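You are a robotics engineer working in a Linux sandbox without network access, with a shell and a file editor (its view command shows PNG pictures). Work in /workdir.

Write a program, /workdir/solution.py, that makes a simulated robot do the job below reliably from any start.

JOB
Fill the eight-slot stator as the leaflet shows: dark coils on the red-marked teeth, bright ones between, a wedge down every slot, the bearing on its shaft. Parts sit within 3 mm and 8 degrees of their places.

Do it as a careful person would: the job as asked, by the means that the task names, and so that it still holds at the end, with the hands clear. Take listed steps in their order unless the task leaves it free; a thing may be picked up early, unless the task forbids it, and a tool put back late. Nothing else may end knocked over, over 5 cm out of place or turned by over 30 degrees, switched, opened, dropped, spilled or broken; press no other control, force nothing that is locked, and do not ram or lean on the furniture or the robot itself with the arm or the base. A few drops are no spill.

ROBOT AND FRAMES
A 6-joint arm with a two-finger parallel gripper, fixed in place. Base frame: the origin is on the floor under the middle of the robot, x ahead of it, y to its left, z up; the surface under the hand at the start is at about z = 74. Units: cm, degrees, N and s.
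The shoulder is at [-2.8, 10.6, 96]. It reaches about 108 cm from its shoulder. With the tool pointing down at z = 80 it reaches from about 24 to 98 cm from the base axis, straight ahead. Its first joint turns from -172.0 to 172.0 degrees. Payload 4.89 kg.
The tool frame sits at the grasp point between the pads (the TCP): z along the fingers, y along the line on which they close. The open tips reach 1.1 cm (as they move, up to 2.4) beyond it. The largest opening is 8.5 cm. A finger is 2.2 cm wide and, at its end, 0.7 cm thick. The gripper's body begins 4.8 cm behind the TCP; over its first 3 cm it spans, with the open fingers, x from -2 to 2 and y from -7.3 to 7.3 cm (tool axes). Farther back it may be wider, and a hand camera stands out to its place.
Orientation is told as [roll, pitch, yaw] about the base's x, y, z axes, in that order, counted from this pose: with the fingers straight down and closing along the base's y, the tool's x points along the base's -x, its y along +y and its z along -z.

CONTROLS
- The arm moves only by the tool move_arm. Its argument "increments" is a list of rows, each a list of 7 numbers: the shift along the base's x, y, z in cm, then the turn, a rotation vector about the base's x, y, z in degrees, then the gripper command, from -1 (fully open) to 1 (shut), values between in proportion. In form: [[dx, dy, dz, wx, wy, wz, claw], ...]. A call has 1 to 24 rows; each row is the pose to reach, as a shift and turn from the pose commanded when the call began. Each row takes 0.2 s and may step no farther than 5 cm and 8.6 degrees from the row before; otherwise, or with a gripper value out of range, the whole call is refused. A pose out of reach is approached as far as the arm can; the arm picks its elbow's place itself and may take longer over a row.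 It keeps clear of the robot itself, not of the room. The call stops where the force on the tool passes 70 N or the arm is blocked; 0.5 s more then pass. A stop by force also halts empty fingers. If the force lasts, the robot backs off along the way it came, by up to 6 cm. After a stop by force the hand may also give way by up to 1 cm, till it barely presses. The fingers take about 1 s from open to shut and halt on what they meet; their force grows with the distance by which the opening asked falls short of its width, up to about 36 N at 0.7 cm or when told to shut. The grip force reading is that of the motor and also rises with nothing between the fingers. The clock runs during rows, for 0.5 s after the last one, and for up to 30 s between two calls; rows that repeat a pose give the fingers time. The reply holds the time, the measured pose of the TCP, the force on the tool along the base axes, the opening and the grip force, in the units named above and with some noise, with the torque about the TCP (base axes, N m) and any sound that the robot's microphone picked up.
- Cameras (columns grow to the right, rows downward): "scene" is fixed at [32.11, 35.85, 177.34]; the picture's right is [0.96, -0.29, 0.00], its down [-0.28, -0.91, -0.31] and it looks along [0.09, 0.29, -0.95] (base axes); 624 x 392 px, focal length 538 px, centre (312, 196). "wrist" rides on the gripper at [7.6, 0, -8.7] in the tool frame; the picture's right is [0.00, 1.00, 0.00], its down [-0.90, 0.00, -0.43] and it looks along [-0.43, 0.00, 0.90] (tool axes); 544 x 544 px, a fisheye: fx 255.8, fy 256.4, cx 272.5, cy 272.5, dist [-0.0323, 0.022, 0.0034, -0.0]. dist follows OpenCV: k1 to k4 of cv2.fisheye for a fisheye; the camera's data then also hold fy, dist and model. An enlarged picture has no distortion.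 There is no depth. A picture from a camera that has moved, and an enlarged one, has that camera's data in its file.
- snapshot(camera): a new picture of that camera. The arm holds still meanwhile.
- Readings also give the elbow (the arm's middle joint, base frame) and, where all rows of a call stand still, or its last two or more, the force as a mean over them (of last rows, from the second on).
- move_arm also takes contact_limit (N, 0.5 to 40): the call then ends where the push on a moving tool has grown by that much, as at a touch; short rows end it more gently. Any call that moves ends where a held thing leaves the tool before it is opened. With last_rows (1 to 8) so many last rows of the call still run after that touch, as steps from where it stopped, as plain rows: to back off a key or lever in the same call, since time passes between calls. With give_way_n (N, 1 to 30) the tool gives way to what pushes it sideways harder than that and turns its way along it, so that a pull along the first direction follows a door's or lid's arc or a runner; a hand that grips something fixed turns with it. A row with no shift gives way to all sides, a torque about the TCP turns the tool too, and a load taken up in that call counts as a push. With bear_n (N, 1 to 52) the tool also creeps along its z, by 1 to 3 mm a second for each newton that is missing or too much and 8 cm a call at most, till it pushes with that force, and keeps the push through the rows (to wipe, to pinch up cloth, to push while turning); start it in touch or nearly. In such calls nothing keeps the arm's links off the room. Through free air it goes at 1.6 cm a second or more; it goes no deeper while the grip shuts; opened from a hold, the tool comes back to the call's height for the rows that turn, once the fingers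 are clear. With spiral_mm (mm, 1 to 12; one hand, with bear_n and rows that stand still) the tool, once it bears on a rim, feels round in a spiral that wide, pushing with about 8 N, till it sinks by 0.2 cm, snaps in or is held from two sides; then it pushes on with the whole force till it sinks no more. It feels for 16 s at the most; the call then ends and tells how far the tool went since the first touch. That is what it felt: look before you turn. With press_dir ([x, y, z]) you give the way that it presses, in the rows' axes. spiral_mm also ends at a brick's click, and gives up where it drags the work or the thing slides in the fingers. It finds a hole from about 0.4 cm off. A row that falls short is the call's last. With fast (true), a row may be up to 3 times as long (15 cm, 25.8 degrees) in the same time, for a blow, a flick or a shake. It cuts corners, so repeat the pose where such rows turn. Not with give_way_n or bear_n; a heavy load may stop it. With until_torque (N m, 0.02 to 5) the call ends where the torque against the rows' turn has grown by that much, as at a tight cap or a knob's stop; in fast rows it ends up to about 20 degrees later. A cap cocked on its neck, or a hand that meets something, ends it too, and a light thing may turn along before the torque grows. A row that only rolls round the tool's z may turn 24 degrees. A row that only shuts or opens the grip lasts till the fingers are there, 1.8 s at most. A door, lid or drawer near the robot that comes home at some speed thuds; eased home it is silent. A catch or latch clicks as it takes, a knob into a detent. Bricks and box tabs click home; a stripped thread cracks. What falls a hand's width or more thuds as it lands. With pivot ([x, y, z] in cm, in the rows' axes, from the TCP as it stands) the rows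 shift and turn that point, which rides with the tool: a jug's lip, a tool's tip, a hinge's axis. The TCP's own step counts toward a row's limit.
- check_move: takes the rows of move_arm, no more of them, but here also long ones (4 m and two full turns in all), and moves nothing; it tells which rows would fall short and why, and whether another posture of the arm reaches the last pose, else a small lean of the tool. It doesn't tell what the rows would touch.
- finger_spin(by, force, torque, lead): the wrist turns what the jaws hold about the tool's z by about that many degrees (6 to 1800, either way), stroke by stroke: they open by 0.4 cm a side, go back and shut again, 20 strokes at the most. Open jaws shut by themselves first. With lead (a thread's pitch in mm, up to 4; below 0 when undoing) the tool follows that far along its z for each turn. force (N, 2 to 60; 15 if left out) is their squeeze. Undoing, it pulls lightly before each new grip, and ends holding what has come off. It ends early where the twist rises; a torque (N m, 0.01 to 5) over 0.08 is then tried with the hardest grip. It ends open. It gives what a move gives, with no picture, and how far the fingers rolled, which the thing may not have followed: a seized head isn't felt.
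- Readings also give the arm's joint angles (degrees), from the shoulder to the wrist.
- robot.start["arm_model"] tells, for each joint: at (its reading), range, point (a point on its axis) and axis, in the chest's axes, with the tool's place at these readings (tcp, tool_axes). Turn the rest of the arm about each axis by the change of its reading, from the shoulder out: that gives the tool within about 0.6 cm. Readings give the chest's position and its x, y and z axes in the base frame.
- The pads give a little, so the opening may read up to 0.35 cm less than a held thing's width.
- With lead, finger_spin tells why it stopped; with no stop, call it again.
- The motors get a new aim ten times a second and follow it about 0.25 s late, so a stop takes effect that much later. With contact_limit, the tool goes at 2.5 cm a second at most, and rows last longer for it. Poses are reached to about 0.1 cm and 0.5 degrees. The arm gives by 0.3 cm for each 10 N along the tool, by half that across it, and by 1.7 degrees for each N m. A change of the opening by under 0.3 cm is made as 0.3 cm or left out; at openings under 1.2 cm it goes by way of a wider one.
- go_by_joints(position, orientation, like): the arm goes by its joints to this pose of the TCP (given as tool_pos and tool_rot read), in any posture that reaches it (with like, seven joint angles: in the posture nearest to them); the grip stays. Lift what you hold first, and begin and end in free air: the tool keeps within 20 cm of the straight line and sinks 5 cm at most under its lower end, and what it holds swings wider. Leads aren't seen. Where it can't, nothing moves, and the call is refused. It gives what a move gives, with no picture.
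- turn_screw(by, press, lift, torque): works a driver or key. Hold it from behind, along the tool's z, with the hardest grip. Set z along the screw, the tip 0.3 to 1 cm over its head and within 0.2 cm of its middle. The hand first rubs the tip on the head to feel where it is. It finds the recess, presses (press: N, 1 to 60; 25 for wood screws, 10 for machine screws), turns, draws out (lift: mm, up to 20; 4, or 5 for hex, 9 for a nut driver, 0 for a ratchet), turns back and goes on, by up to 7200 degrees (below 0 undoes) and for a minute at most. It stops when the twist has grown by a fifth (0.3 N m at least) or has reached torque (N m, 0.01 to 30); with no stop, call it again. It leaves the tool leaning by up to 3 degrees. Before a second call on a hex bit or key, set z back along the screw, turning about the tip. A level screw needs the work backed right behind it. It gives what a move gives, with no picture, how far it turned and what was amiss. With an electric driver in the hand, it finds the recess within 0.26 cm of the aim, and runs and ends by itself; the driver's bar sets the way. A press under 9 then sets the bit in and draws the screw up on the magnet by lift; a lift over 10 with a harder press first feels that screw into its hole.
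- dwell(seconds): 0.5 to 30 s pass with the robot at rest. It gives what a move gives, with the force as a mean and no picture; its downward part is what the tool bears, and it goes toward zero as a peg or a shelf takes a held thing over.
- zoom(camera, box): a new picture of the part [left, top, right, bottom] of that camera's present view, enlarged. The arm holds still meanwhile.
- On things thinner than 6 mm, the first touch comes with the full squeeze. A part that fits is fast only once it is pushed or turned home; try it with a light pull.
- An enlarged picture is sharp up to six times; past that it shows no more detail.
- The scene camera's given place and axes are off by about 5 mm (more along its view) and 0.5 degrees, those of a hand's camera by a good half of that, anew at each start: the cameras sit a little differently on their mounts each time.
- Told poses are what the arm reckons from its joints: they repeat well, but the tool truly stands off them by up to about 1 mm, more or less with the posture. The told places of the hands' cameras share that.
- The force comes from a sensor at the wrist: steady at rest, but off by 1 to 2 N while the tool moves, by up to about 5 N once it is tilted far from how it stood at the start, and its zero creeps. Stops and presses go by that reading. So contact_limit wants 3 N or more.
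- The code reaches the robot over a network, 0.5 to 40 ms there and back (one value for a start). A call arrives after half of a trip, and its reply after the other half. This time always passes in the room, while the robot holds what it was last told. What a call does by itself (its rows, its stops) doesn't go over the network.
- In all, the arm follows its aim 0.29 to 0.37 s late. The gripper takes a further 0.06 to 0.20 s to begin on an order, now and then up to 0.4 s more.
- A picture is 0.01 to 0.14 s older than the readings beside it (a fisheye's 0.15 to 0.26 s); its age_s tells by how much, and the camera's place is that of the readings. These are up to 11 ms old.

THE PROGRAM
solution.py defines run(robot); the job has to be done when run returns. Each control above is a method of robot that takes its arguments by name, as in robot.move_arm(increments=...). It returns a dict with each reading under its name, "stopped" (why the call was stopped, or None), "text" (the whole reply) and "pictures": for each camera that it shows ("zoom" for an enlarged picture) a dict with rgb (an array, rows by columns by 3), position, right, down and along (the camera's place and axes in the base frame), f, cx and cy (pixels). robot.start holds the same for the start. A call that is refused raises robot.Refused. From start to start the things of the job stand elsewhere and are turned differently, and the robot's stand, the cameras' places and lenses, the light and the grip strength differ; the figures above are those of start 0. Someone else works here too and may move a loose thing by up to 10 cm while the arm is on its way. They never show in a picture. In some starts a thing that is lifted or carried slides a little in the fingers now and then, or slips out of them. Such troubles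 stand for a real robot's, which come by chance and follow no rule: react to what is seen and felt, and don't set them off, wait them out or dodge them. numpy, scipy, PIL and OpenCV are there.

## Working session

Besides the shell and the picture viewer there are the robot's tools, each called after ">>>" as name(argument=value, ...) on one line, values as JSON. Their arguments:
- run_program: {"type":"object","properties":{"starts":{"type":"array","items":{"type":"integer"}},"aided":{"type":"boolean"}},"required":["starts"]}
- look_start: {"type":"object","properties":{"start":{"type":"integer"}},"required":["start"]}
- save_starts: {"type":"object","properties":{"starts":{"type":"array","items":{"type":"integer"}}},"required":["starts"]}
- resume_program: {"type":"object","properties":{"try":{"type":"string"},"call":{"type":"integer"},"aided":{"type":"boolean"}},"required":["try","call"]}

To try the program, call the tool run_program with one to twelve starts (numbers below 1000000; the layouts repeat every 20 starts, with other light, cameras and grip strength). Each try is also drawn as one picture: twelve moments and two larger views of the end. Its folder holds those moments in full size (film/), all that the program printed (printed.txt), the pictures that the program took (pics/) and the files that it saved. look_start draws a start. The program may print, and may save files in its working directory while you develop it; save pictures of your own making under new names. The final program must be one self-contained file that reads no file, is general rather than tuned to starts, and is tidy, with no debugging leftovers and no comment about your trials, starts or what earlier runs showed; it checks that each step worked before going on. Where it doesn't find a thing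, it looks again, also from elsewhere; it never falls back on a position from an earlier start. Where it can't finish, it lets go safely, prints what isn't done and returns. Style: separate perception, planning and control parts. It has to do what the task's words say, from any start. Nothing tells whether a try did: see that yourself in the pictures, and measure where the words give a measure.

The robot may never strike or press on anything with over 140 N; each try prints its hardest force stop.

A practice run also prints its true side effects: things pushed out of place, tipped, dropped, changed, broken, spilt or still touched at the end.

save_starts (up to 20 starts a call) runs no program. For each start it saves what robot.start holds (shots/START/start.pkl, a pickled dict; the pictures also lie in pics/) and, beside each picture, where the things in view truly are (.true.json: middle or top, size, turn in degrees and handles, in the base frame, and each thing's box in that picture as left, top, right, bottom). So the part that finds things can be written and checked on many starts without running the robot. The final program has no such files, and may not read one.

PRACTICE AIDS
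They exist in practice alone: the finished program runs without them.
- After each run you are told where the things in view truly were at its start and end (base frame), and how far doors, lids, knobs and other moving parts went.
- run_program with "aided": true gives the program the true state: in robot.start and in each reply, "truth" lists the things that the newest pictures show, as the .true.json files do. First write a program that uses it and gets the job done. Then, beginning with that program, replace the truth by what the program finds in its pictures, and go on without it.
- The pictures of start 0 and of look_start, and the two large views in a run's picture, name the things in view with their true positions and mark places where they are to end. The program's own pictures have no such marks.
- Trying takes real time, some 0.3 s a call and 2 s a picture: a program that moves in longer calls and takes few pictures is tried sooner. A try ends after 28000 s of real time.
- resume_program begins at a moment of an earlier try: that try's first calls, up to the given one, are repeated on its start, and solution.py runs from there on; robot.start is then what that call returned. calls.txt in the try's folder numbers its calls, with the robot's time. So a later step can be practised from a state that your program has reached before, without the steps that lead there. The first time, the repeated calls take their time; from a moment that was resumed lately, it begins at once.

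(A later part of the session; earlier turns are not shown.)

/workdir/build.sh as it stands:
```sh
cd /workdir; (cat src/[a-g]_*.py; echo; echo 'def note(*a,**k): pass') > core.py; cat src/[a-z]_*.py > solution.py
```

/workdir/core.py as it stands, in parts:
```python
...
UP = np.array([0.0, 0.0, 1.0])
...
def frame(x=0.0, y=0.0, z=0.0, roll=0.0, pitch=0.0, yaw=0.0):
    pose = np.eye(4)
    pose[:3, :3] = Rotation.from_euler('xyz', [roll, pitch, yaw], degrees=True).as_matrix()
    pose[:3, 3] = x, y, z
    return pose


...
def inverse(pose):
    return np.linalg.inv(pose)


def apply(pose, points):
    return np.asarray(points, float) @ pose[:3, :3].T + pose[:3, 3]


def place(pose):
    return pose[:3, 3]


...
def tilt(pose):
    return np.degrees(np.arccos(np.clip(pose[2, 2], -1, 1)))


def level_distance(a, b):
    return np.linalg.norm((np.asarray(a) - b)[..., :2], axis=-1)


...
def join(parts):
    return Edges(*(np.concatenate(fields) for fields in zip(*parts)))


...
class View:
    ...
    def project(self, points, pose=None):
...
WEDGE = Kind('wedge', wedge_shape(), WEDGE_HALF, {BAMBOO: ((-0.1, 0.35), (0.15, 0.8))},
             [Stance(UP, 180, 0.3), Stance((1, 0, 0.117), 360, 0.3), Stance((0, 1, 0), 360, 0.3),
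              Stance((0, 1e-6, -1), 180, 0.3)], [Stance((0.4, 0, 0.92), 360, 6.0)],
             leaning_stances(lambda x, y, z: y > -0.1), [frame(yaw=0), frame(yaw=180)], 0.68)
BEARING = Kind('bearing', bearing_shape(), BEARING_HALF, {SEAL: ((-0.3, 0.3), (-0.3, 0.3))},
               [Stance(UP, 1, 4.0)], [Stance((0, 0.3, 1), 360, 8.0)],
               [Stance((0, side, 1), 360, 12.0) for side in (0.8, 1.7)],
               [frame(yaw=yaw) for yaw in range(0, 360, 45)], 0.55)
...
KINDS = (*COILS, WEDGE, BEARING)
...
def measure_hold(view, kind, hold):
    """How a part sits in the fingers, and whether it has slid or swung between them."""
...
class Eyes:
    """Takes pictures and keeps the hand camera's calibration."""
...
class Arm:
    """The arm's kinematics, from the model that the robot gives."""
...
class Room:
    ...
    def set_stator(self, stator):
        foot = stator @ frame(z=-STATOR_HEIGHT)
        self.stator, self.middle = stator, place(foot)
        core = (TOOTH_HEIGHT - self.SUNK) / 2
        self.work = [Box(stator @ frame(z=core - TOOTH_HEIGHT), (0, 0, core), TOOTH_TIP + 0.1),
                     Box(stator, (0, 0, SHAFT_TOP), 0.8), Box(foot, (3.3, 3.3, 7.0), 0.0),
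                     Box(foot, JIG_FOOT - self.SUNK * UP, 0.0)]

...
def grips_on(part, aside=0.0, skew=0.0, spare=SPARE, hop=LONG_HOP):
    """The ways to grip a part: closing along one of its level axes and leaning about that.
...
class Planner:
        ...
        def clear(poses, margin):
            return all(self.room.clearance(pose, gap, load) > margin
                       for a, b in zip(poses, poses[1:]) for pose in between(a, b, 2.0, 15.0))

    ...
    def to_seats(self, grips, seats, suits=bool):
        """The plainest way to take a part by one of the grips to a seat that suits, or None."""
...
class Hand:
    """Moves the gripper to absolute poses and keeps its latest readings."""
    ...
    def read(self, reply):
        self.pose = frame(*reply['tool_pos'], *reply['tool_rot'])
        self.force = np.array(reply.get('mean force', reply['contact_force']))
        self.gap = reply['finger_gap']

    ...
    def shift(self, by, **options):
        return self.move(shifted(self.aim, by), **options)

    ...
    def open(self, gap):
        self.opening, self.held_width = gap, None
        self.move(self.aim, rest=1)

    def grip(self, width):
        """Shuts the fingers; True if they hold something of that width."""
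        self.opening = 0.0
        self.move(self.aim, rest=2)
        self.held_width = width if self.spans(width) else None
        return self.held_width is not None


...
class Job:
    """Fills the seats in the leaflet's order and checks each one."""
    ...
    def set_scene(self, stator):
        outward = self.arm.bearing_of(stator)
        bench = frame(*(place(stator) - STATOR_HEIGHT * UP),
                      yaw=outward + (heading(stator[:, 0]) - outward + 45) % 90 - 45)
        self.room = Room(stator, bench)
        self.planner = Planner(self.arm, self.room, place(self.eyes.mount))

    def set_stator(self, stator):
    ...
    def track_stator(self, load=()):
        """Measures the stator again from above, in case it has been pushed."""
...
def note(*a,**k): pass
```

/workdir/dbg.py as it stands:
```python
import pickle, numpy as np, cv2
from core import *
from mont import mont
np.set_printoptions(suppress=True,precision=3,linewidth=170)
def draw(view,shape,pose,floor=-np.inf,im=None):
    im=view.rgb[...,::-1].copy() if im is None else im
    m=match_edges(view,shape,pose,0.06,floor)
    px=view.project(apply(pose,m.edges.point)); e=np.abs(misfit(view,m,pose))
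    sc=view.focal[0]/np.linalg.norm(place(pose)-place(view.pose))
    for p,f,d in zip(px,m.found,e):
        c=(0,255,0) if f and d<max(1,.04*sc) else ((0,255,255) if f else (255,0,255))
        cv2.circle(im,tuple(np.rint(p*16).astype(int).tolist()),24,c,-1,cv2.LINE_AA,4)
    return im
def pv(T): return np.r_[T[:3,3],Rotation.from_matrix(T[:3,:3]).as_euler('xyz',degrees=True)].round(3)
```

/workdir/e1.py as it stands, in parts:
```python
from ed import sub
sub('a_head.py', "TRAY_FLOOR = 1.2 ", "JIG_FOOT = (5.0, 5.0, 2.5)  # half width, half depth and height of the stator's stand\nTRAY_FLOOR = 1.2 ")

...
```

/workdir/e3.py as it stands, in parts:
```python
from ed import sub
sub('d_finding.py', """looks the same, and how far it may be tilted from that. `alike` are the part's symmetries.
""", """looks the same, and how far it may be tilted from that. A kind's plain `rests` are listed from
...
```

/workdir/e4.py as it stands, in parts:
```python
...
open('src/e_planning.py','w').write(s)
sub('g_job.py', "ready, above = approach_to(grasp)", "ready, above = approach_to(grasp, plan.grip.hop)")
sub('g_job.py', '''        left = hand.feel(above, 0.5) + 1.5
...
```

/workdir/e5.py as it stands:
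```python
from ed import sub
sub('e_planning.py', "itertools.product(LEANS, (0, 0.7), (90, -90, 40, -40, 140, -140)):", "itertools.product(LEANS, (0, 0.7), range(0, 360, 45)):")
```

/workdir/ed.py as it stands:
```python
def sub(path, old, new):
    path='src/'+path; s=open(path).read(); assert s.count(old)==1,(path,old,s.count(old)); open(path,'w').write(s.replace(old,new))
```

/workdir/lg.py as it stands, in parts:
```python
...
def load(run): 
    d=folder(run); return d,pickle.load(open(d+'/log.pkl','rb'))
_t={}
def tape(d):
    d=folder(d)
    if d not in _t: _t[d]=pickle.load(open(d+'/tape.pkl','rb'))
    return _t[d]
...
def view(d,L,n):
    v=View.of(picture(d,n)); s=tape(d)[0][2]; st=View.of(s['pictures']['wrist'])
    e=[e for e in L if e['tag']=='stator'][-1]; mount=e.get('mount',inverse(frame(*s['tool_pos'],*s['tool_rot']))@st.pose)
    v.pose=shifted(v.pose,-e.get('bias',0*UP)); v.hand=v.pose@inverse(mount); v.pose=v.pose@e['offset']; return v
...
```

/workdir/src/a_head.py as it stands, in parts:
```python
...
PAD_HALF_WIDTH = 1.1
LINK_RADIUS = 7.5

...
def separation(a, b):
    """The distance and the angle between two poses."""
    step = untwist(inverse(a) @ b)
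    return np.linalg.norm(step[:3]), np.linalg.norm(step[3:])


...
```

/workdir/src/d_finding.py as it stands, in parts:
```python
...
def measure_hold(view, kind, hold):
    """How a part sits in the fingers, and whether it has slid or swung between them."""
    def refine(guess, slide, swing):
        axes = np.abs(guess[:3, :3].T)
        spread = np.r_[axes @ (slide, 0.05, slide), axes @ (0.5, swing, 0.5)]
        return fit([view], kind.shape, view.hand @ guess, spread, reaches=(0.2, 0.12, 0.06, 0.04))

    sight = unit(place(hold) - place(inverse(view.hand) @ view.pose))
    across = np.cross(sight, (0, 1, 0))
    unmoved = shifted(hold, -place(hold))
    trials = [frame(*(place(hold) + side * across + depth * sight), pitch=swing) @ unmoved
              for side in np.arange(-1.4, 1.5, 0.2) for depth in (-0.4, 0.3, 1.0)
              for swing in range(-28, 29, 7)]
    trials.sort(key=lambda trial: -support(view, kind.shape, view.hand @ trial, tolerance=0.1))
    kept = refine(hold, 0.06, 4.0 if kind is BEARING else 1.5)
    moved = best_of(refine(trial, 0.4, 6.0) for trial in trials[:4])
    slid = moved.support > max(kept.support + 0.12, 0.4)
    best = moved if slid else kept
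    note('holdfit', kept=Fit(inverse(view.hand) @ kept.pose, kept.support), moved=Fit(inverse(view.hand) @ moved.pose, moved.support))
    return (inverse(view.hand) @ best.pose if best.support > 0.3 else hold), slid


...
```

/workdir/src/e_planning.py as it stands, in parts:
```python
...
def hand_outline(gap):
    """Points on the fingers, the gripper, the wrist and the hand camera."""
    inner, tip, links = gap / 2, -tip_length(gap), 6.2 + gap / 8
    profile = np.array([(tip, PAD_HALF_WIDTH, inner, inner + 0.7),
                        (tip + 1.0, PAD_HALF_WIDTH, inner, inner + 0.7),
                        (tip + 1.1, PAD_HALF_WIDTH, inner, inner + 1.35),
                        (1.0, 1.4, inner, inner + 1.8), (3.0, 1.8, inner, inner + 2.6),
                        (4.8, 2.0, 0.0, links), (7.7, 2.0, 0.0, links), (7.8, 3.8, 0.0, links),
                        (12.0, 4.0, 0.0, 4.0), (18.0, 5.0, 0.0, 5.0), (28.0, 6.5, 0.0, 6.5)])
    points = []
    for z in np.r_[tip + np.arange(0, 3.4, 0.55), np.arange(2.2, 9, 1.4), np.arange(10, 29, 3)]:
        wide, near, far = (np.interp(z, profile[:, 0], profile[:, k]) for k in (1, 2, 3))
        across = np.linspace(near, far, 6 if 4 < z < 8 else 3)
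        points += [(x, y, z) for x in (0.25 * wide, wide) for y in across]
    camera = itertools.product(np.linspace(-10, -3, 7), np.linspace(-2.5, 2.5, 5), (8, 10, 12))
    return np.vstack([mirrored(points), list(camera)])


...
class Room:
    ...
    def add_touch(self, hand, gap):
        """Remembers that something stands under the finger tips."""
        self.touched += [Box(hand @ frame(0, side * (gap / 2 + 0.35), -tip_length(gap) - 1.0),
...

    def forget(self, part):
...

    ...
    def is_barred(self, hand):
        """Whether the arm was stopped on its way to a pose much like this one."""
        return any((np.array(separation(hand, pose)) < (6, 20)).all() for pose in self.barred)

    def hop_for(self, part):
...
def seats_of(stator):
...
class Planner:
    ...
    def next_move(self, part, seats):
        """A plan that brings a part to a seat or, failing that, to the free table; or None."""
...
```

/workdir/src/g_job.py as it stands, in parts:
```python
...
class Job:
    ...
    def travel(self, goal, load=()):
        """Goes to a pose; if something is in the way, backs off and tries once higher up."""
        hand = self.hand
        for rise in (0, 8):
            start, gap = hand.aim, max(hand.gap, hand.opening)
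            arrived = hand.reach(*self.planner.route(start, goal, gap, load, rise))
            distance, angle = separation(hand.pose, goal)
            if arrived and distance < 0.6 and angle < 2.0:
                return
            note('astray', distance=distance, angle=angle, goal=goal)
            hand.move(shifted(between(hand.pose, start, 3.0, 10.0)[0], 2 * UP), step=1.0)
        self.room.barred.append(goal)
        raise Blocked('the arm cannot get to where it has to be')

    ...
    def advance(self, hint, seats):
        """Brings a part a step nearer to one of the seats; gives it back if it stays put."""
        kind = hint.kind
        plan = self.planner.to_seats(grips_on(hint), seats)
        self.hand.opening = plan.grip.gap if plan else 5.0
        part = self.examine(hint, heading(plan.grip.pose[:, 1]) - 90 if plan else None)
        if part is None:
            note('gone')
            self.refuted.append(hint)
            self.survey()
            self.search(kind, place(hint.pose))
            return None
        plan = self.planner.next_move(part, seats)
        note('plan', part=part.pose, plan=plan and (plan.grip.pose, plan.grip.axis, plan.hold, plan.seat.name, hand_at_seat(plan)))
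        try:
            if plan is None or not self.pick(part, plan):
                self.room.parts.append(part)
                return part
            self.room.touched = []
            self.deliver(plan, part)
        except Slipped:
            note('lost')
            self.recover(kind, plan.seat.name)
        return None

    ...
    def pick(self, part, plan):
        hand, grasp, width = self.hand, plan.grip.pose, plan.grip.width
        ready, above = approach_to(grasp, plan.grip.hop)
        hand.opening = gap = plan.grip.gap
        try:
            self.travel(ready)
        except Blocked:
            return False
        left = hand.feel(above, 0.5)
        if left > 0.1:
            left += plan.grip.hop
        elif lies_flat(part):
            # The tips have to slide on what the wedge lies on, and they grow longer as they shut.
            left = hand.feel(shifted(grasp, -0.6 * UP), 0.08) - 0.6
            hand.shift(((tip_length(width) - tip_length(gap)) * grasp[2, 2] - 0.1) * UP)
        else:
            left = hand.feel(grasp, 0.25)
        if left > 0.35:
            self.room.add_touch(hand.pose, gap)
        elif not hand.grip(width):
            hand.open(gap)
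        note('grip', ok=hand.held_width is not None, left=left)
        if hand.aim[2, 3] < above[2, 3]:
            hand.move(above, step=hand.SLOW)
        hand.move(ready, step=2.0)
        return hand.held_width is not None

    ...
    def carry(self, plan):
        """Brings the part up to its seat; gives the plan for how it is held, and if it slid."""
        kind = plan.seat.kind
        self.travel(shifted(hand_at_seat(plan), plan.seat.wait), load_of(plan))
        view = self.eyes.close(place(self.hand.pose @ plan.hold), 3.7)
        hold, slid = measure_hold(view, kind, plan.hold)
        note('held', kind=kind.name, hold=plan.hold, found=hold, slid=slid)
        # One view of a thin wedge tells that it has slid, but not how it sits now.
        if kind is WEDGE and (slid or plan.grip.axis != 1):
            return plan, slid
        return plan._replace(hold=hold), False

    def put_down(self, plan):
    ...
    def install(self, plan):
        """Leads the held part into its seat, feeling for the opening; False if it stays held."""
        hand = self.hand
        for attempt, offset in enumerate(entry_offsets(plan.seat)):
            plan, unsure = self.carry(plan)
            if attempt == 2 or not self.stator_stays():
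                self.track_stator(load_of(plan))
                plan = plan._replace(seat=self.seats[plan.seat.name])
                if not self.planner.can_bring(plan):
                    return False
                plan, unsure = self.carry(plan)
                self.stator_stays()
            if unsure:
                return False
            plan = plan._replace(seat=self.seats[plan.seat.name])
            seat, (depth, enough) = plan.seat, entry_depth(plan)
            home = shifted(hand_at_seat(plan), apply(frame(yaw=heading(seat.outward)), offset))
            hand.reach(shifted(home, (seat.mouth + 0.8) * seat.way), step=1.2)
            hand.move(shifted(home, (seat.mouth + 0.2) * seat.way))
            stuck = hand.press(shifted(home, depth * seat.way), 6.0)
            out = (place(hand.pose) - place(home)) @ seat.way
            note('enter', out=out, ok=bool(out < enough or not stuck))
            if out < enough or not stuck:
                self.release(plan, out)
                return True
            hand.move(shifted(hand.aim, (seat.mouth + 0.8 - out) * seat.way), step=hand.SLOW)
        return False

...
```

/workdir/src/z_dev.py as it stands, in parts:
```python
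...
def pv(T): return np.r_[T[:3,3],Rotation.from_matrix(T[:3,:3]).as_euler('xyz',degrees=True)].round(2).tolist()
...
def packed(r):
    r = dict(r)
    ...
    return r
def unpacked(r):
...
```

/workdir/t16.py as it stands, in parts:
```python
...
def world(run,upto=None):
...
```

View /workdir/pics/a.png

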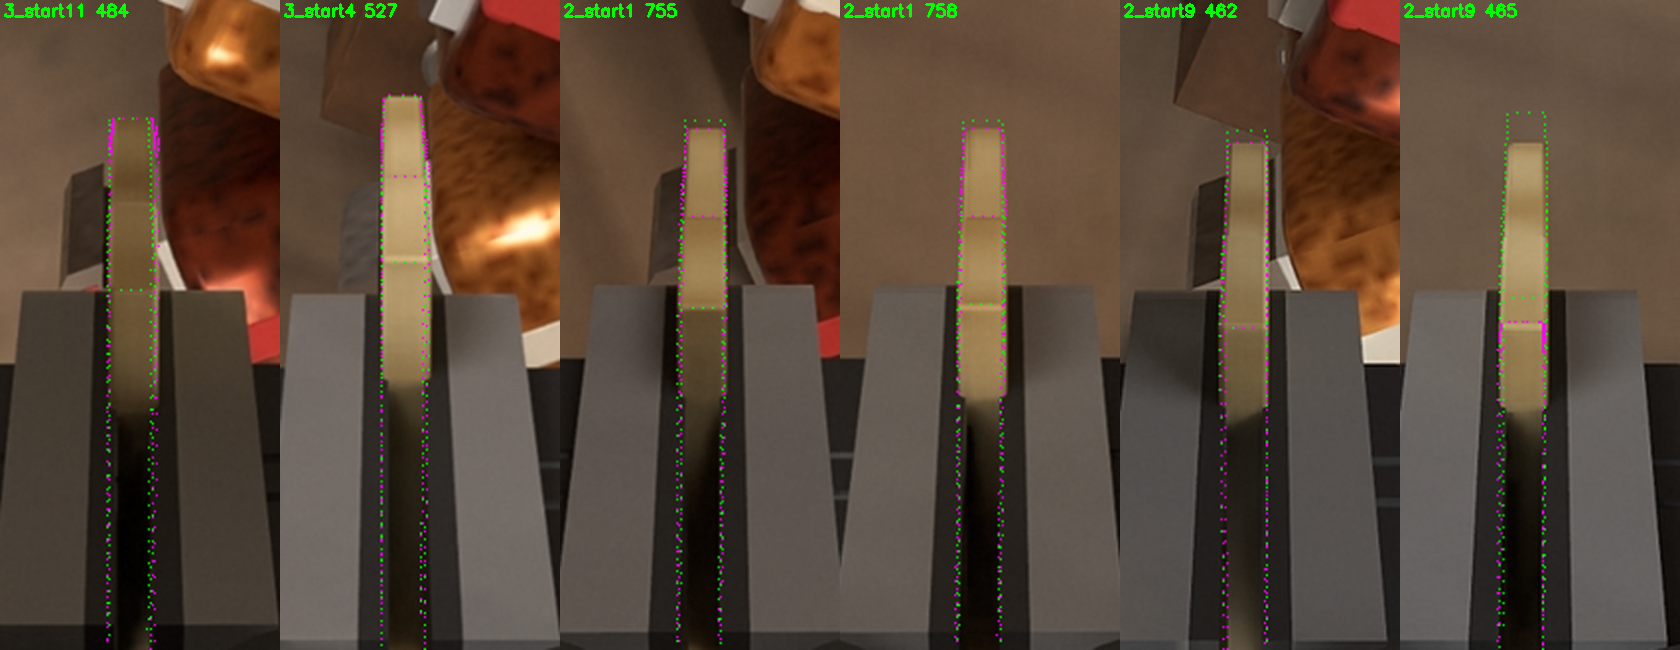

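```bash
cd /workdir; cat > t37.py <<'EOF'
from lg import *
import glob
pts=np.vstack([s for s,_ in WEDGE.shape.solids]); rows=[]; out=[]
for d in sorted(glob.glob('runs/02[0-3]_*')):
    d,L=load(d); T=tape(d); hf=None
    for e in L:
        t=e['tag']
        if t=='plan' and e['plan']: pl=e['plan']; n=0
        if t=='holdfit': hf=e
        if t=='held':
            n+=1
            H=frame(*e['reply']['tool_pos'],*e['reply']['tool_rot']); W=H@e['hold']
            if e['kind']!='wedge':
                if e['slid'] and 'coil' in e['kind']: out.append(f"{d[6:]} {e['call']} coil {(place(e['found'])-place(e['hold'])).round(2)} {pv(e['found']@inverse(e['hold']))[4]:.0f}")
                continue
            if pl[1]!=1 or not pl[3] or n>1 or not e['truth']: continue
            tr=min((x for x in e['truth'] if 'wedge' in x['name']),key=lambda x:np.linalg.norm(np.array(x['centre'])-place(W)))
            v=view(d,L,e['call']); k,m,s=None,None,None
            hold,slid=measure_hold(v,WEDGE,e['hold']) if hf is None else (None,e['slid'])
            if hf is None: continue
            sc=v.focal[0]/np.linalg.norm(place(v.hand@e['hold'])-place(v.pose))
            tip=lambda P: v.project(apply(v.hand@P,pts))[:,1].min()/sc
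            off=(np.array(tr['centre'])-place(W))@H[:3,:3]
            rows.append((d[6:],e['call'],e['slid'],tr['tilt'],off.round(1),round(hf['kept'][1],2),round(hf['moved'][1],2),round(tip(hf['kept'][0])-tip(e['hold']),2),round(tip(hf['moved'][0])-tip(e['hold']),2)))
    sys.modules['lg']._t.clear()
print(len(rows),'tip of moved fit, calm ones:',np.percentile([abs(r[-1]) for r in rows if not r[2] and r[3]<2],[50,90,97,100]))
for r in rows:
    if r[2] or r[3]>2 or abs(r[-1])>0.22: print(*r)
print(*out,sep='\n')
EOF
python3 t37.py
```

```text
178 tip of moved fit, calm ones: [0.11  1.268 1.381 1.72 ]
20_start12 493 False 0 [-0.  -0.   0.1] 0.61 0.48 -0.04 1.23
20_start12 538 False 0 [ 0.  -0.   0.1] 0.75 0.72 -0.05 0.58
20_start12 630 False 0 [-0. -0. -0.] 0.62 0.66 -0.05 0.58
20_start12 678 False 0 [ 0.  -0.  -0.1] 0.6 0.66 -0.03 1.2
20_start18 458 False 0 [-0. -0. -0.] 0.78 0.71 -0.0 1.23
20_start18 506 False 0 [-0.1  0.1 -0.1] 0.7 0.72 -0.0 1.19
20_start18 602 False 0 [-0.   0.1 -0.1] 0.77 0.78 -0.06 1.57
20_start18 650 False 0 [-0.   0.  -0.1] 0.65 0.65 -0.02 0.57
20_start5 599 False 1 [-0.   0.   0.1] 0.65 0.77 0.01 0.68
20_start5 661 False 0 [-0.  -0.1  0. ] 0.79 0.8 -0.04 0.61
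20_start5 707 False 0 [ 0.1 -0.   0. ] 0.7 0.76 -0.04 1.35
20_start7 411 False 0 [-0.  0.  0.] 0.71 0.71 0.05 1.28
20_start7 519 True 0 [ 0.1 -0.  -0.2] 0.58 0.72 -0.05 0.06
20_start7 586 False 0 [-0.  -0.1  0. ] 0.72 0.8 0.02 0.65
20_start7 631 True 0 [-0. -0.  0.] 0.64 0.8 0.01 1.25
20_start7 654 False 0 [0.1 0.  0.1] 0.73 0.84 0.09 0.73
20_start7 833 False 0 [-0.1  0.  -0. ] 0.61 0.68 -0.01 1.23
21_start1 805 False 0 [ 0.1 -0.   0.2] 0.6 0.65 0.06 1.32
21_start16 653 False 0 [-0.   0.   0.2] 0.79 0.64 0.1 1.37
21_start16 752 False 1 [0.  0.  0.3] 0.74 0.67 0.13 0.28
21_start9 1019 True 0 [-0.1 -0.  -0.1] 0.62 0.74 -0.12 1.09
22_start1 755 True 0 [ 0.1 -0.   0.2] 0.62 0.74 0.09 0.15
22_start1 1086 False 0 [-0.1  0.   0.1] 0.72 0.76 -0.08 0.53
22_start1 1252 False 0 [-0.   0.   0.1] 0.66 0.61 -0.07 -1.56
22_start13 1072 True 2 [0.2 0.1 0.1] 0.51 0.81 0.1 0.76
22_start16 738 True 0 [-0.3 -0.1  0.1] 0.44 0.75 -0.01 -0.19
22_start16 840 True 0 [0.2 0.  0.2] 0.35 0.65 0.01 0.26
22_start16 956 True 0 [-0.2  0.   0. ] 0.68 0.82 -0.16 -0.16
22_start16 1034 True 0 [-0.3 -0.   0.2] 0.55 0.75 0.02 -0.27
22_start16 1431 False 0 [0.1 0.  0.1] 0.55 0.64 0.12 1.38
22_start3 2497 True 0 [ 0.2 -0.1  0.1] 0.47 0.73 -0.05 0.27
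22_start3 3029 False 0 [0.  0.  0.1] 0.59 0.69 0.1 0.79
22_start3 3527 True 0 [ 0.2 -0.1  0.1] 0.47 0.68 -0.04 0.28
22_start6 1047 False 0 [-0.  -0.1  0. ] 0.77 0.69 0.02 1.26
22_start6 1167 False 0 [-0. -0. -0.] 0.75 0.76 0.04 0.66
22_start6 1311 False 0 [-0.  -0.1 -0. ] 0.57 0.63 0.01 1.22
22_start6 1452 False 0 [-0.1  0.   0.1] 0.61 0.66 0.01 1.26
22_start9 462 True 0 [ 0.2 -0.   0.1] 0.66 0.78 0.15 0.23
22_start9 705 False 0 [-0.2  0.   0.1] 0.75 0.78 -0.15 1.11
22_start9 1405 False 0 [ 0.  -0.1  0. ] 0.93 0.86 -0.01 0.65
22_start9 1618 False 0 [-0.  -0.   0.2] 0.65 0.71 0.08 1.39
23_start10 617 False 0 [-0.   0.1  0.2] 0.74 0.75 0.06 0.73
23_start10 663 False 0 [0.1 0.  0.2] 0.64 0.67 0.1 -1.72
23_start11 484 True 0 [-0.1 -0.   0.2] 0.59 0.73 0.04 0.04
23_start11 509 False 1 [-0.  -0.   0.1] 0.65 0.59 0.0 1.25
23_start11 598 False 0 [0.  0.  0.1] 0.69 0.74 0.06 0.67
23_start11 690 False 0 [-0.1 -0.   0.1] 0.55 0.58 0.0 1.21
23_start14 576 False 0 [ 0.1 -0.   0.2] 0.76 0.72 0.17 0.8
23_start14 712 False 0 [0.1 0.  0. ] 0.57 0.57 0.12 -1.42
23_start15 672 False 0 [-0.  -0.1  0. ] 0.56 0.58 0.04 1.23
23_start17 746 False 1 [ 0.1 -0.   0. ] 0.68 0.65 0.12 1.36
23_start2 641 False 0 [-0.  -0.   0.1] 0.92 0.74 0.07 1.32
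23_start2 688 False 0 [-0. -0.  0.] 0.68 0.63 0.04 0.67
23_start2 733 False 0 [ 0.  -0.   0.1] 0.69 0.67 0.08 1.32
23_start4 527 True 0 [ 0.   0.  -0.2] 0.65 0.78 -0.13 -0.13
23_start4 631 False 0 [ 0.1 -0.   0. ] 0.7 0.71 0.04 0.65
23_start4 753 False 0 [ 0.1 -0.   0. ] 0.62 0.6 0.05 1.27
23_start8 485 False 0 [ 0.  -0.1  0.2] 0.63 0.56 0.09 1.34
23_start8 621 False 0 [ 0. -0. -0.] 0.66 0.63 0.01 0.62
23_start8 666 False 0 [ 0.1 -0.1  0.1] 0.56 0.48 0.13 1.37
23_start8 711 False 0 [ 0.2 -0.1 -0. ] 0.54 0.53 0.13 1.37
20_start0 221 coil [ 0.06 -0.   -0.56] -1
21_start1 84 coil [-0.13  0.02 -0.13] 7
21_start13 234 coil [-0.37 -0.05 -0.41] 18
21_start13 379 coil [-0.03 -0.07 -0.3 ] 7
21_start13 411 coil [-0.06 -0.09 -1.54] -1
21_start13 517 coil [-0.37 -0.04 -0.18] 18
22_start13 119 coil [-0.39 -0.06 -0.23] 18
22_start13 223 coil [-0.52 -0.05 -1.68] -3
22_start13 273 coil [-0.19 -0.06 -1.3 ] -1
22_start6 221 coil [ 0.15  0.01 -1.43] -2
23_start10 127 coil [-0.07  0.06 -0.09] 3
23_start17 129 coil [ 0.14  0.03 -1.6 ] 0
23_start17 307 coil [-0.02  0.07 -0.39] 1
23_start17 350 coil [ 0.01  0.07 -0.34] 1
```

```bash
cd /workdir; python3 - <<'EOF'
from ed import sub
sub('e_planning.py','''(7.7, 2.0, 0.0, links), (7.8, 3.8, 0.0, links),
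                        (12.0, 4.0, 0.0, 4.0), (18.0, 5.0, 0.0, 5.0), (28.0, 6.5, 0.0, 6.5)])''','''(7.7, 2.0, 0.0, links)])''')
sub('e_planning.py','''    for z in np.r_[tip + np.arange(0, 3.4, 0.55), np.arange(2.2, 9, 1.4), np.arange(10, 29, 3)]:
        wide, near, far = (np.interp(z, profile[:, 0], profile[:, k]) for k in (1, 2, 3))
        across = np.linspace(near, far, 6 if 4 < z < 8 else 3)
        points += [(x, y, z) for x in (0.25 * wide, wide) for y in across]
''','''    for z in np.r_[tip + np.arange(0, 3.4, 0.55), np.arange(2.2, 8, 1.4)]:
        wide, near, far = (np.interp(z, profile[:, 0], profile[:, k]) for k in (1, 2, 3))
        across = np.linspace(near, far, 6 if z > 4 else 3)
        points += [(x, y, z) for x in (0.25 * wide, wide) for y in across]
    for z in (7.8, 8.8, 9.8, 10.8, 12, 14, 16, 18, 21, 24, 28):
        radius = np.interp(z, (18, 28), (WRIST_RADIUS, WRIST_RADIUS + 1))
        points += [apply(frame(yaw=yaw), (radius, 0, z)) for yaw in range(7, 90, 15)]
''')
sub('a_head.py','LINK_RADIUS = 7.5','WRIST_RADIUS = 5.6\nLINK_RADIUS = 7.5')
sub('e_planning.py','''        """Whether the arm was stopped on its way to a pose much like this one."""
        return any((np.array(separation(hand, pose)) < (6, 20)).all() for pose in self.barred)''','''        """Whether the arm was stopped on its way to a pose much like this one."""
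        return any((np.array(separation(hand, pose)) < (within, 20)).all()
                   for pose, within in self.barred)''')
sub('g_job.py','self.room.barred.append(goal)','self.room.barred.append((goal, 6.0))')
sub('g_job.py','''            self.room.add_touch(hand.pose, gap)
''','''            self.room.add_touch(hand.pose, gap)
            self.room.barred.append((grasp, 0.7))
''')
sub('g_job.py','''        plan = self.planner.next_move(part, seats)
''','''        plan = self.planner.next_move(part, seats)
        if plan is None and self.room.touched:
            self.room.touched = []
            plan = self.planner.next_move(part, seats)
''')
sub('d_finding.py','''    best = moved if slid else kept
''','''    # One view of a thin part hints that it has slid, but does not tell how it sits now.
    best = moved if slid and not kind.shape.thin else kept
''')
sub('g_job.py','''        """Brings the part up to its seat; gives the plan for how it is held, and if it slid."""''','''        """Brings the part up to its seat; gives the plan for how it is held, and if in doubt."""''')
sub('g_job.py','''        # One view of a thin wedge tells that it has slid, but not how it sits now.
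        if kind is WEDGE and (slid or plan.grip.axis != 1):
            return plan, slid
        return plan._replace(hold=hold), False
''','''        if kind is not WEDGE or plan.grip.axis == 1:
            plan = plan._replace(hold=hold)
        return plan, slid and kind is WEDGE
''')
sub('g_job.py','''            if unsure:
                return False''','''            if unsure and attempt:
                return False''')
EOF
sh build.sh; cat t20.py; grep -n "touched" src/*.py
```

```text
from t16 import *
import time,sys
rng=np.random.default_rng(int(sys.argv[1])); res=collections.defaultdict(list); T=[]
def cloud(part):
    g=np.array(list(itertools.product(np.linspace(-1,1,5),repeat=3)))*part.kind.half
    if part.kind is BEARING: g=g[np.hypot(g[:,0],g[:,1])<1.8]
    return apply(part.pose,g)
for run in sys.argv[2:]:
    P,parts,L=world(run); room=P.room; seats=seats_of(room.stator)
    for kind in (DARK_COIL,WEDGE,BEARING):
        room.seated=[s for s in seats if s.kind in COILS][:4 if kind is DARK_COIL else 8]
        for zone in ('wall','foot'):
            for rep in range(6 if kind is WEDGE else 3):
                    st=kind.rests[0 if kind is BEARING else rng.choice([0,1,2,3]) if kind is WEDGE and zone in('free','wall') else 2 if kind is WEDGE else rng.choice([0,1,1,2])]
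                    att=frame(yaw=rng.uniform(0,360))@attitude_of(st); h=half_height(kind,att)
                    others=[p for p in parts if (kind is DARK_COIL or p.kind in (WEDGE,BEARING)[kind is BEARING:]) and not (kind is BEARING and p.kind is BEARING)]
                    r=rng.uniform(*{'free':(8,13),'wall':(5.2,7.5),'foot':(3.5,6),'top':(2.5,5.5)}[zone]); a=rng.uniform(0,6.283)
                    xy=room.middle[:2]+r*np.array([np.cos(a),np.sin(a)]); z=room.table+{'free':0,'wall':0,'foot':2.5,'top':9.3+rng.choice([0,1.1])}[zone]
                    part=Part(kind,frame(*xy,z+h)@att,1); c=cloud(part); loc=apply(inverse(room.stator),c)
                    if any(distance_to(Box(p.pose,p.kind.half,0),c)<0.01 for p in others+room.seated) or any(distance_to(b,c)==0 for b in room.trays): continue
                    if zone in('free','wall') and (np.abs(loc[:,:2]).max(1)<5.02).any(): continue
                    if zone=='foot' and ((np.hypot(*loc[:,:2].T)<2.6).any() or np.abs(loc[:,:2].mean(0)).max()>5 or 2*h>3.4): continue
                    if zone=='top' and (np.hypot(*loc[:,:2].T)<0.9).any(): continue
                    break
                else: continue
                room.parts=others; t=time.time()
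                ss=[s for s in seats if s.kind is kind][-2:]
                plan=P.next_move(part,ss); how='-' 
                if plan: how='S' if plan.seat.name else str(np.argmax([np.abs(unit(np.array(s.up,float))@plan.seat.pose[2,:3]+1) for s in kind.rests]))
                elif P.hindrance(part): how='h'
                elif P.drag(part): how='d'
                res[kind.name,zone].append((str([s is st for s in kind.rests].index(True))+'>')+how); T.append(time.time()-t)
                if how=='-': print(run[-7:],kind.name,zone,pv(inverse(room.bench)@part.pose).round(1),f'{time.time()-t:.0f}s',flush=True)
for k,v in res.items(): print(k,' '.join(v))
print(np.percentile(T,[50,90,100]))
src/e_planning.py:129:        self.touched, self.barred = [], []
src/e_planning.py:156:        self.touched += [Box(hand @ frame(0, side * (gap / 2 + 0.35), -tip_length(gap) - 1.0),
src/e_planning.py:190:        boxes = self.walls + self.leaflet + self.trays + self.touched + self.work[3 * at_work:]
src/g_job.py:295:        self.room.touched = []
src/g_job.py:317:        if plan is None and self.room.touched:
src/g_job.py:318:            self.room.touched = []
src/g_job.py:325:            self.room.touched = []
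```

```bash
cd /workdir; python3 - <<'EOF'
from ed import sub
sub('e_planning.py','''    for z in (7.8, 8.8, 9.8, 10.8, 12, 14, 16, 18, 21, 24, 28):
        radius = np.interp(z, (18, 28), (WRIST_RADIUS, WRIST_RADIUS + 1))
        points += [apply(frame(yaw=yaw), (radius, 0, z)) for yaw in range(7, 90, 15)]
''','''    rings = [(3.8, 7.8), (WRIST_RADIUS + 1, 28)]
    rings += [(WRIST_RADIUS, z) for z in (7.8, 8.8, 9.8, 10.8, 12, 14, 16, 18, 21, 24)]
    points += [(radius * np.cos(turn), radius * np.sin(turn), z)
               for radius, z in rings for turn in np.radians(range(7, 90, 15))]
''')
EOF
sh build.sh
cat > t38.py <<'EOF'
from t16 import *
# plans for the parts as they stand ready, in many layouts
for run in sys.argv[1:]:
    P,parts,L=world(run); room=P.room; seats=seats_of(room.stator); out=[]
    room.parts=list({tuple(place(p.pose).round(0)):p for p in parts if p.support>0.7}.values())
    for kind in KINDS:
        ss=[s for s in seats if s.kind is kind]
        for part in sorted([p for p in room.parts if p.kind is kind],key=lambda p:level_distance(place(p.pose),P.arm.base)):
            room.forget(part); plan=P.next_move(part,ss) if ss else None
            if plan and plan.seat.name: ss=[s for s in ss if s.name!=plan.seat.name]; room.seated.append(plan.seat)
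            out.append('NO' if not plan else 'tab' if not plan.seat.name else '.' if tilt(plan.grip.pose)<4 else 'l%.0f'%tilt(plan.grip.pose))
    print(run,' '.join(out),flush=True); sys.modules['lg']._t.clear()
EOF
(timeout 550 python3 t20.py 3 023_start4 022_start6 023_start17 > a.out 2>&1 &) ; timeout 500 python3 t38.py $(ls runs | grep '^02[023]' | grep -v 020_start0); sleep 60; cat a.out
```

```text
020_start12 . . . . . . . . . . . . . . . . .
020_start13 . . l8 l16 . . l8 l24 . . . . . . . .
020_start18 l8 . . . . . . l8 . . . . . . . . .
020_start5 . . . . . . . . . . . . . . . . .
020_start7 . . . . . . . . . . . . . . . .
022_start1 . . . . . . l8 . . . . . . . . .
022_start13 . . l8 l16 . . l8 l24 . . . . . . . . .
022_start16 . . . . . . . . . . . . . . . l8
022_start3 . . . . . . . . . . . . . . . . .
022_start6 . . . . . . . . . . . . . . . . l8
022_start9 . . . . . . . . . . . . . . . . l8
023_start10 . . . . . . . . . . . . . . . . .
023_start11 . . . . . . . . . . . . . . . . .
023_start14 . . . l8 . . . . . . . . . . . . .
023_start15 . . . . . . . . . . . . . . . . .
023_start17 . . . . . . . . . . . . . . .
023_start2 . . . l8 . . l16 . . . NO . . . . . .
023_start4 . . . . . . . . . . . . . . . . .
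023_start8 . . . . . . . . . . . . . . . . .
_start4 dark coil foot [ 2.2  3.2  3.8 90.   0.  43.1] 18s
```

```bash
cd /workdir; cat > t39.py <<'EOF'
from t16 import *
P,parts,L=world('023_start2'); room=P.room; seats=seats_of(room.stator); B=inverse(room.bench)
print([(pv(B@p.pose)[[0,1,2,5]].round(1).tolist(),round(p.support,2)) for p in parts if p.kind is WEDGE or p.kind is BEARING])
room.parts=[p for p in parts if p.kind is WEDGE and p.support>0.7]
for part in list(room.parts):
    room.forget(part); ss=[s for s in seats if s.kind is WEDGE]
    plan=P.to_seats(list(grips_on(part)),ss); print(pv(B@part.pose)[:2].round(0),plan and plan.seat.name, pv(part.pose))
    room.parts.append(part)
EOF
python3 t39.py; sleep 200; cat a.out
```

```text
[([5.3, -20.9, 2.7, 89.7], np.float64(1.0)), ([5.3, -25.9, 2.7, 89.7], np.float64(1.0)), ([5.3, -30.9, 2.7, 90.2], np.float64(0.99)), ([5.4, -15.9, 2.6, 89.7], np.float64(0.95)), ([-1.7, -15.9, 2.7, 90.0], np.float64(0.9)), ([14.9, -12.4, 1.6, -45.4], np.float64(0.9)), ([-1.7, -20.9, 2.7, 89.9], np.float64(0.87)), ([-1.7, -30.9, 2.7, 89.7], np.float64(0.85)), ([-1.7, -25.9, 2.7, 90.2], np.float64(0.83)), ([-1.1, -16.7, 0.9, 90.1], np.float64(0.71))]
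[  5. -21.] slot 1 [ 61.771  56.296  76.673  -0.079  -0.004 135.122]
[  5. -26.] slot 1 [ 65.348  52.757  76.717  -0.034   0.045 135.101]
[  5. -31.] slot 1 [ 68.91   49.251  76.704  -0.031  -0.094 135.622]
[  5. -16.] slot 1 [ 58.198  59.848  76.615  -0.117   0.026 135.173]
[ -2. -16.] slot 1 [ 53.279  54.8    76.694   0.08   -0.007 135.477]
[ -2. -21.] slot 1 [ 56.844  51.274  76.696   0.103   0.008 135.37 ]
[ -2. -31.] slot 1 [ 63.99   44.262  76.703  -0.076  -0.051 135.129]
[ -2. -26.] slot 1 [ 60.418  47.768  76.697   0.074  -0.046 135.632]
[ -1. -17.] None [ 54.216  54.693  74.913   0.061   0.036 135.528]
_start4 dark coil foot [ 2.2  3.2  3.8 90.   0.  43.1] 18s
_start4 bearing foot [   4.3   -0.1    3.     0.     0.  -145.5] 11s
_start6 bearing foot [ 4.5 -0.5  3.   0.   0.  -1.2] 13s
start17 dark coil wall [  6.9   1.3   2.2   0.    0.  158.6] 20s
```

```bash
cd /workdir; cat > hook_inject.py <<'EOF'
# practice only: takes up the job from a moment of an earlier try, with the state from its log
CFG = json.load(open('/workdir/inject.json'))
_L = [e for e in pickle.load(open(f"/workdir/runs/{CFG['try']}/log.pkl", 'rb')) if e['call'] <= CFG['call']]
_S0 = unpacked(pickle.load(open(f"/workdir/runs/{CFG['try']}/tape.pkl", 'rb'))[0][2])
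def init(self, robot):
    now = robot.start; robot.start = _S0; TAPE[0] = ('start', None, packed(_S0))
    self.hand = Hand(robot); self.eyes = Eyes(robot, self.hand); self.arm = Arm(_S0)
    self.room = self.planner = None; self.seats = {}; self.refuted = []
    self.hand.read(robot.dwell(seconds=0.5)); self.hand.aim = self.hand.pose; self.hand.opening = self.hand.gap
def find_stator(self):
    e = [e for e in _L if e['tag'] == 'stator'][-1]; S = e['pose']
    self.eyes.offset, self.eyes.bias, self.eyes.mount = e['offset'], e['bias'], e['mount']
    self.set_scene(S); self.set_stator(S); note('stator', **{k: e[k] for k in ('pose', 'offset', 'bias', 'mount')})
    self.room.seated = [s for n, s in self.seats.items() if n not in CFG['open']]
    self.hand.shift(4 * UP); self.track_stator()
Job.__init__ = init; Job.find_stator = find_stator
EOF
cp hook_inject.py hook.py; echo '{"try":"023_start4","call":805,"open":["slot 6","the shaft"]}' > inject.json; sed -n 803,809p runs/023_start4/calls.txt | cut -c1-100; cat a.out
```

```text
803 1221.2 s move_arm
804 1226.2 s move_arm
805 1226.2 s zoom
806 1227.8 s move_arm
807 1227.8 s zoom
808 1231.6 s move_arm
809 1234.1 s move_arm
_start4 dark coil foot [ 2.2  3.2  3.8 90.   0.  43.1] 18s
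_start4 bearing foot [   4.3   -0.1    3.     0.     0.  -145.5] 11s
_start6 bearing foot [ 4.5 -0.5  3.   0.   0.  -1.2] 13s
start17 dark coil wall [  6.9   1.3   2.2   0.    0.  158.6] 20s
```

>>> resume_program(try="023_start4", call=805, aided=true)

```text
start 4: the program ran to its end; ended at 1840 s after 276 calls; force stops 0; side effects: none; picture: runs/024_start4/film.png
truly, at the start (base frame, cm): dark running coil middle [13.1, 73.9, 77.4], turned 45.0 degrees; broad bamboo wedge middle [46.3, 40.7, 76.8], turned 45.0 degrees; bright starting coil middle [18.0, 78.8, 77.4], turned 45.0 degrees; broad bamboo wedge middle [49.9, 37.1, 76.8], turned 45.0 degrees; dark running coil middle [21.6, 75.3, 77.4], turned 45.0 degrees; broad bamboo wedge middle [53.4, 33.6, 76.8], turned 45.0 degrees; bright starting coil middle [16.6, 70.4, 77.4], turned 45.0 degrees; broad bamboo wedge middle [56.9, 30.1, 76.8], turned 45.0 degrees; dark running coil middle [20.2, 66.8, 77.4], turned 45.0 degrees; broad bamboo wedge middle [51.3, 45.6, 76.8], turned 45.0 degrees; bright starting coil middle [25.1, 71.8, 77.4], turned 45.0 degrees; broad bamboo wedge middle [54.8, 42.1, 76.8], turned 45.0 degrees; dark running coil middle [28.6, 68.2, 77.4], turned 45.0 degrees; broad bamboo wedge middle [58.3, 38.5, 76.8], turned 45.0 degrees; bright starting coil middle [23.7, 63.3, 77.4], turned 45.0 degrees; broad bamboo wedge middle [61.9, 35.0, 76.8], turned 45.0 degrees
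truly, at the end (base frame, cm): dark running coil middle [33.0, 56.0, 82.1], turned -44.0 degrees; broad bamboo wedge middle [38.1, 58.1, 82.8], turned 68.0 degrees; bright starting coil middle [36.0, 48.8, 82.1], turned 87.0 degrees; broad bamboo wedge middle [41.1, 55.1, 82.8], turned 22.0 degrees; dark running coil middle [39.1, 50.1, 82.1], turned -45.0 degrees; broad bamboo wedge middle [34.0, 58.1, 82.8], turned 113.0 degrees; bright starting coil middle [40.3, 53.1, 82.1], turned -1.0 degrees; broad bamboo wedge middle [41.1, 51.2, 84.0], turned 159.0 degrees; dark running coil middle [39.1, 56.1, 82.1], turned 45.0 degrees; broad bamboo wedge middle [31.1, 50.9, 82.8], turned 22.0 degrees; bright starting coil middle [31.7, 53.0, 82.1], turned -1.0 degrees; broad bamboo wedge middle [34.0, 48.0, 82.8], turned 68.0 degrees; dark running coil middle [33.0, 49.9, 82.1], turned 45.0 degrees; broad bamboo wedge middle [38.1, 48.0, 82.8], turned -67.0 degrees; bright starting coil middle [36.1, 57.4, 82.1], turned 90.0 degrees; broad bamboo wedge middle [31.0, 55.1, 82.8], turned 157.0 degrees
The stator is filled.
real 762 [(56, 'held'), (75, 'held')]
```

```bash
cd /workdir; ls; ls runs | tail; cat hook.py; cat inject.json; wc -l src/*
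```

```text
a.out
an1.py
an2.py
an3.py
an4.py
b.out
bak
build.sh
core.py
dbg.py
devlib.py
e1.py
e2.py
e3.py
e4.py
e5.py
ed.py
geo.py
hook.py
hook_drop.py
hook_inject.py
inject.json
kit.py
lg.py
main.py
mont.py
pics
r3.sh
rep.py
rep2.py
replay.py
runs
shots
solution.py
src
start0
survey.py
t1.py
t10.py
t11.py
t12.py
t13.py
t14.py
t15.py
t16.py
t17.py
t18.py
t19.py
t2.py
t20.py
t21.py
t22.py
t23.py
t24.py
t25.py
t26.py
t27.old
t27.out
t27.py
t28.py
t29.py
t3.py
t30.py
t31.py
t32.py
t33.py
t34.py
t35.py
t36.py
t37.py
t38.py
t39.py
t4.py
t5.py
t6.py
t7.py
t8.py
t9.py
wedge_att.pkl
x_ready.npy
x_stator.npy
022_start9
023_start10
023_start11
023_start14
023_start15
023_start17
023_start2
023_start4
023_start8
024_start4
# practice only: takes up the job from a moment of an earlier try, with the state from its log
CFG = json.load(open('/workdir/inject.json'))
_L = [e for e in pickle.load(open(f"/workdir/runs/{CFG['try']}/log.pkl", 'rb')) if e['call'] <= CFG['call']]
_S0 = unpacked(pickle.load(open(f"/workdir/runs/{CFG['try']}/tape.pkl", 'rb'))[0][2])
def init(self, robot):
    now = robot.start; robot.start = _S0; TAPE[0] = ('start', None, packed(_S0))
    self.hand = Hand(robot); self.eyes = Eyes(robot, self.hand); self.arm = Arm(_S0)
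    self.room = self.planner = None; self.seats = {}; self.refuted = []
    self.hand.read(robot.dwell(seconds=0.5)); self.hand.aim = self.hand.pose; self.hand.opening = self.hand.gap
def find_stator(self):
    e = [e for e in _L if e['tag'] == 'stator'][-1]; S = e['pose']
    self.eyes.offset, self.eyes.bias, self.eyes.mount = e['offset'], e['bias'], e['mount']
    self.set_scene(S); self.set_stator(S); note('stator', **{k: e[k] for k in ('pose', 'offset', 'bias', 'mount')})
    self.room.seated = [s for n, s in self.seats.items() if n not in CFG['open']]
    self.hand.shift(4 * UP); self.track_stator()
Job.__init__ = init; Job.find_stator = find_stator
{"try":"023_start4","call":805,"open":["slot 6","the shaft"]}
  136 src/a_head.py
  177 src/b_shapes.py
  221 src/c_vision.py
  305 src/d_finding.py
  552 src/e_planning.py
  108 src/f_control.py
  579 src/g_job.py
   56 src/z_dev.py
 2134 total
```

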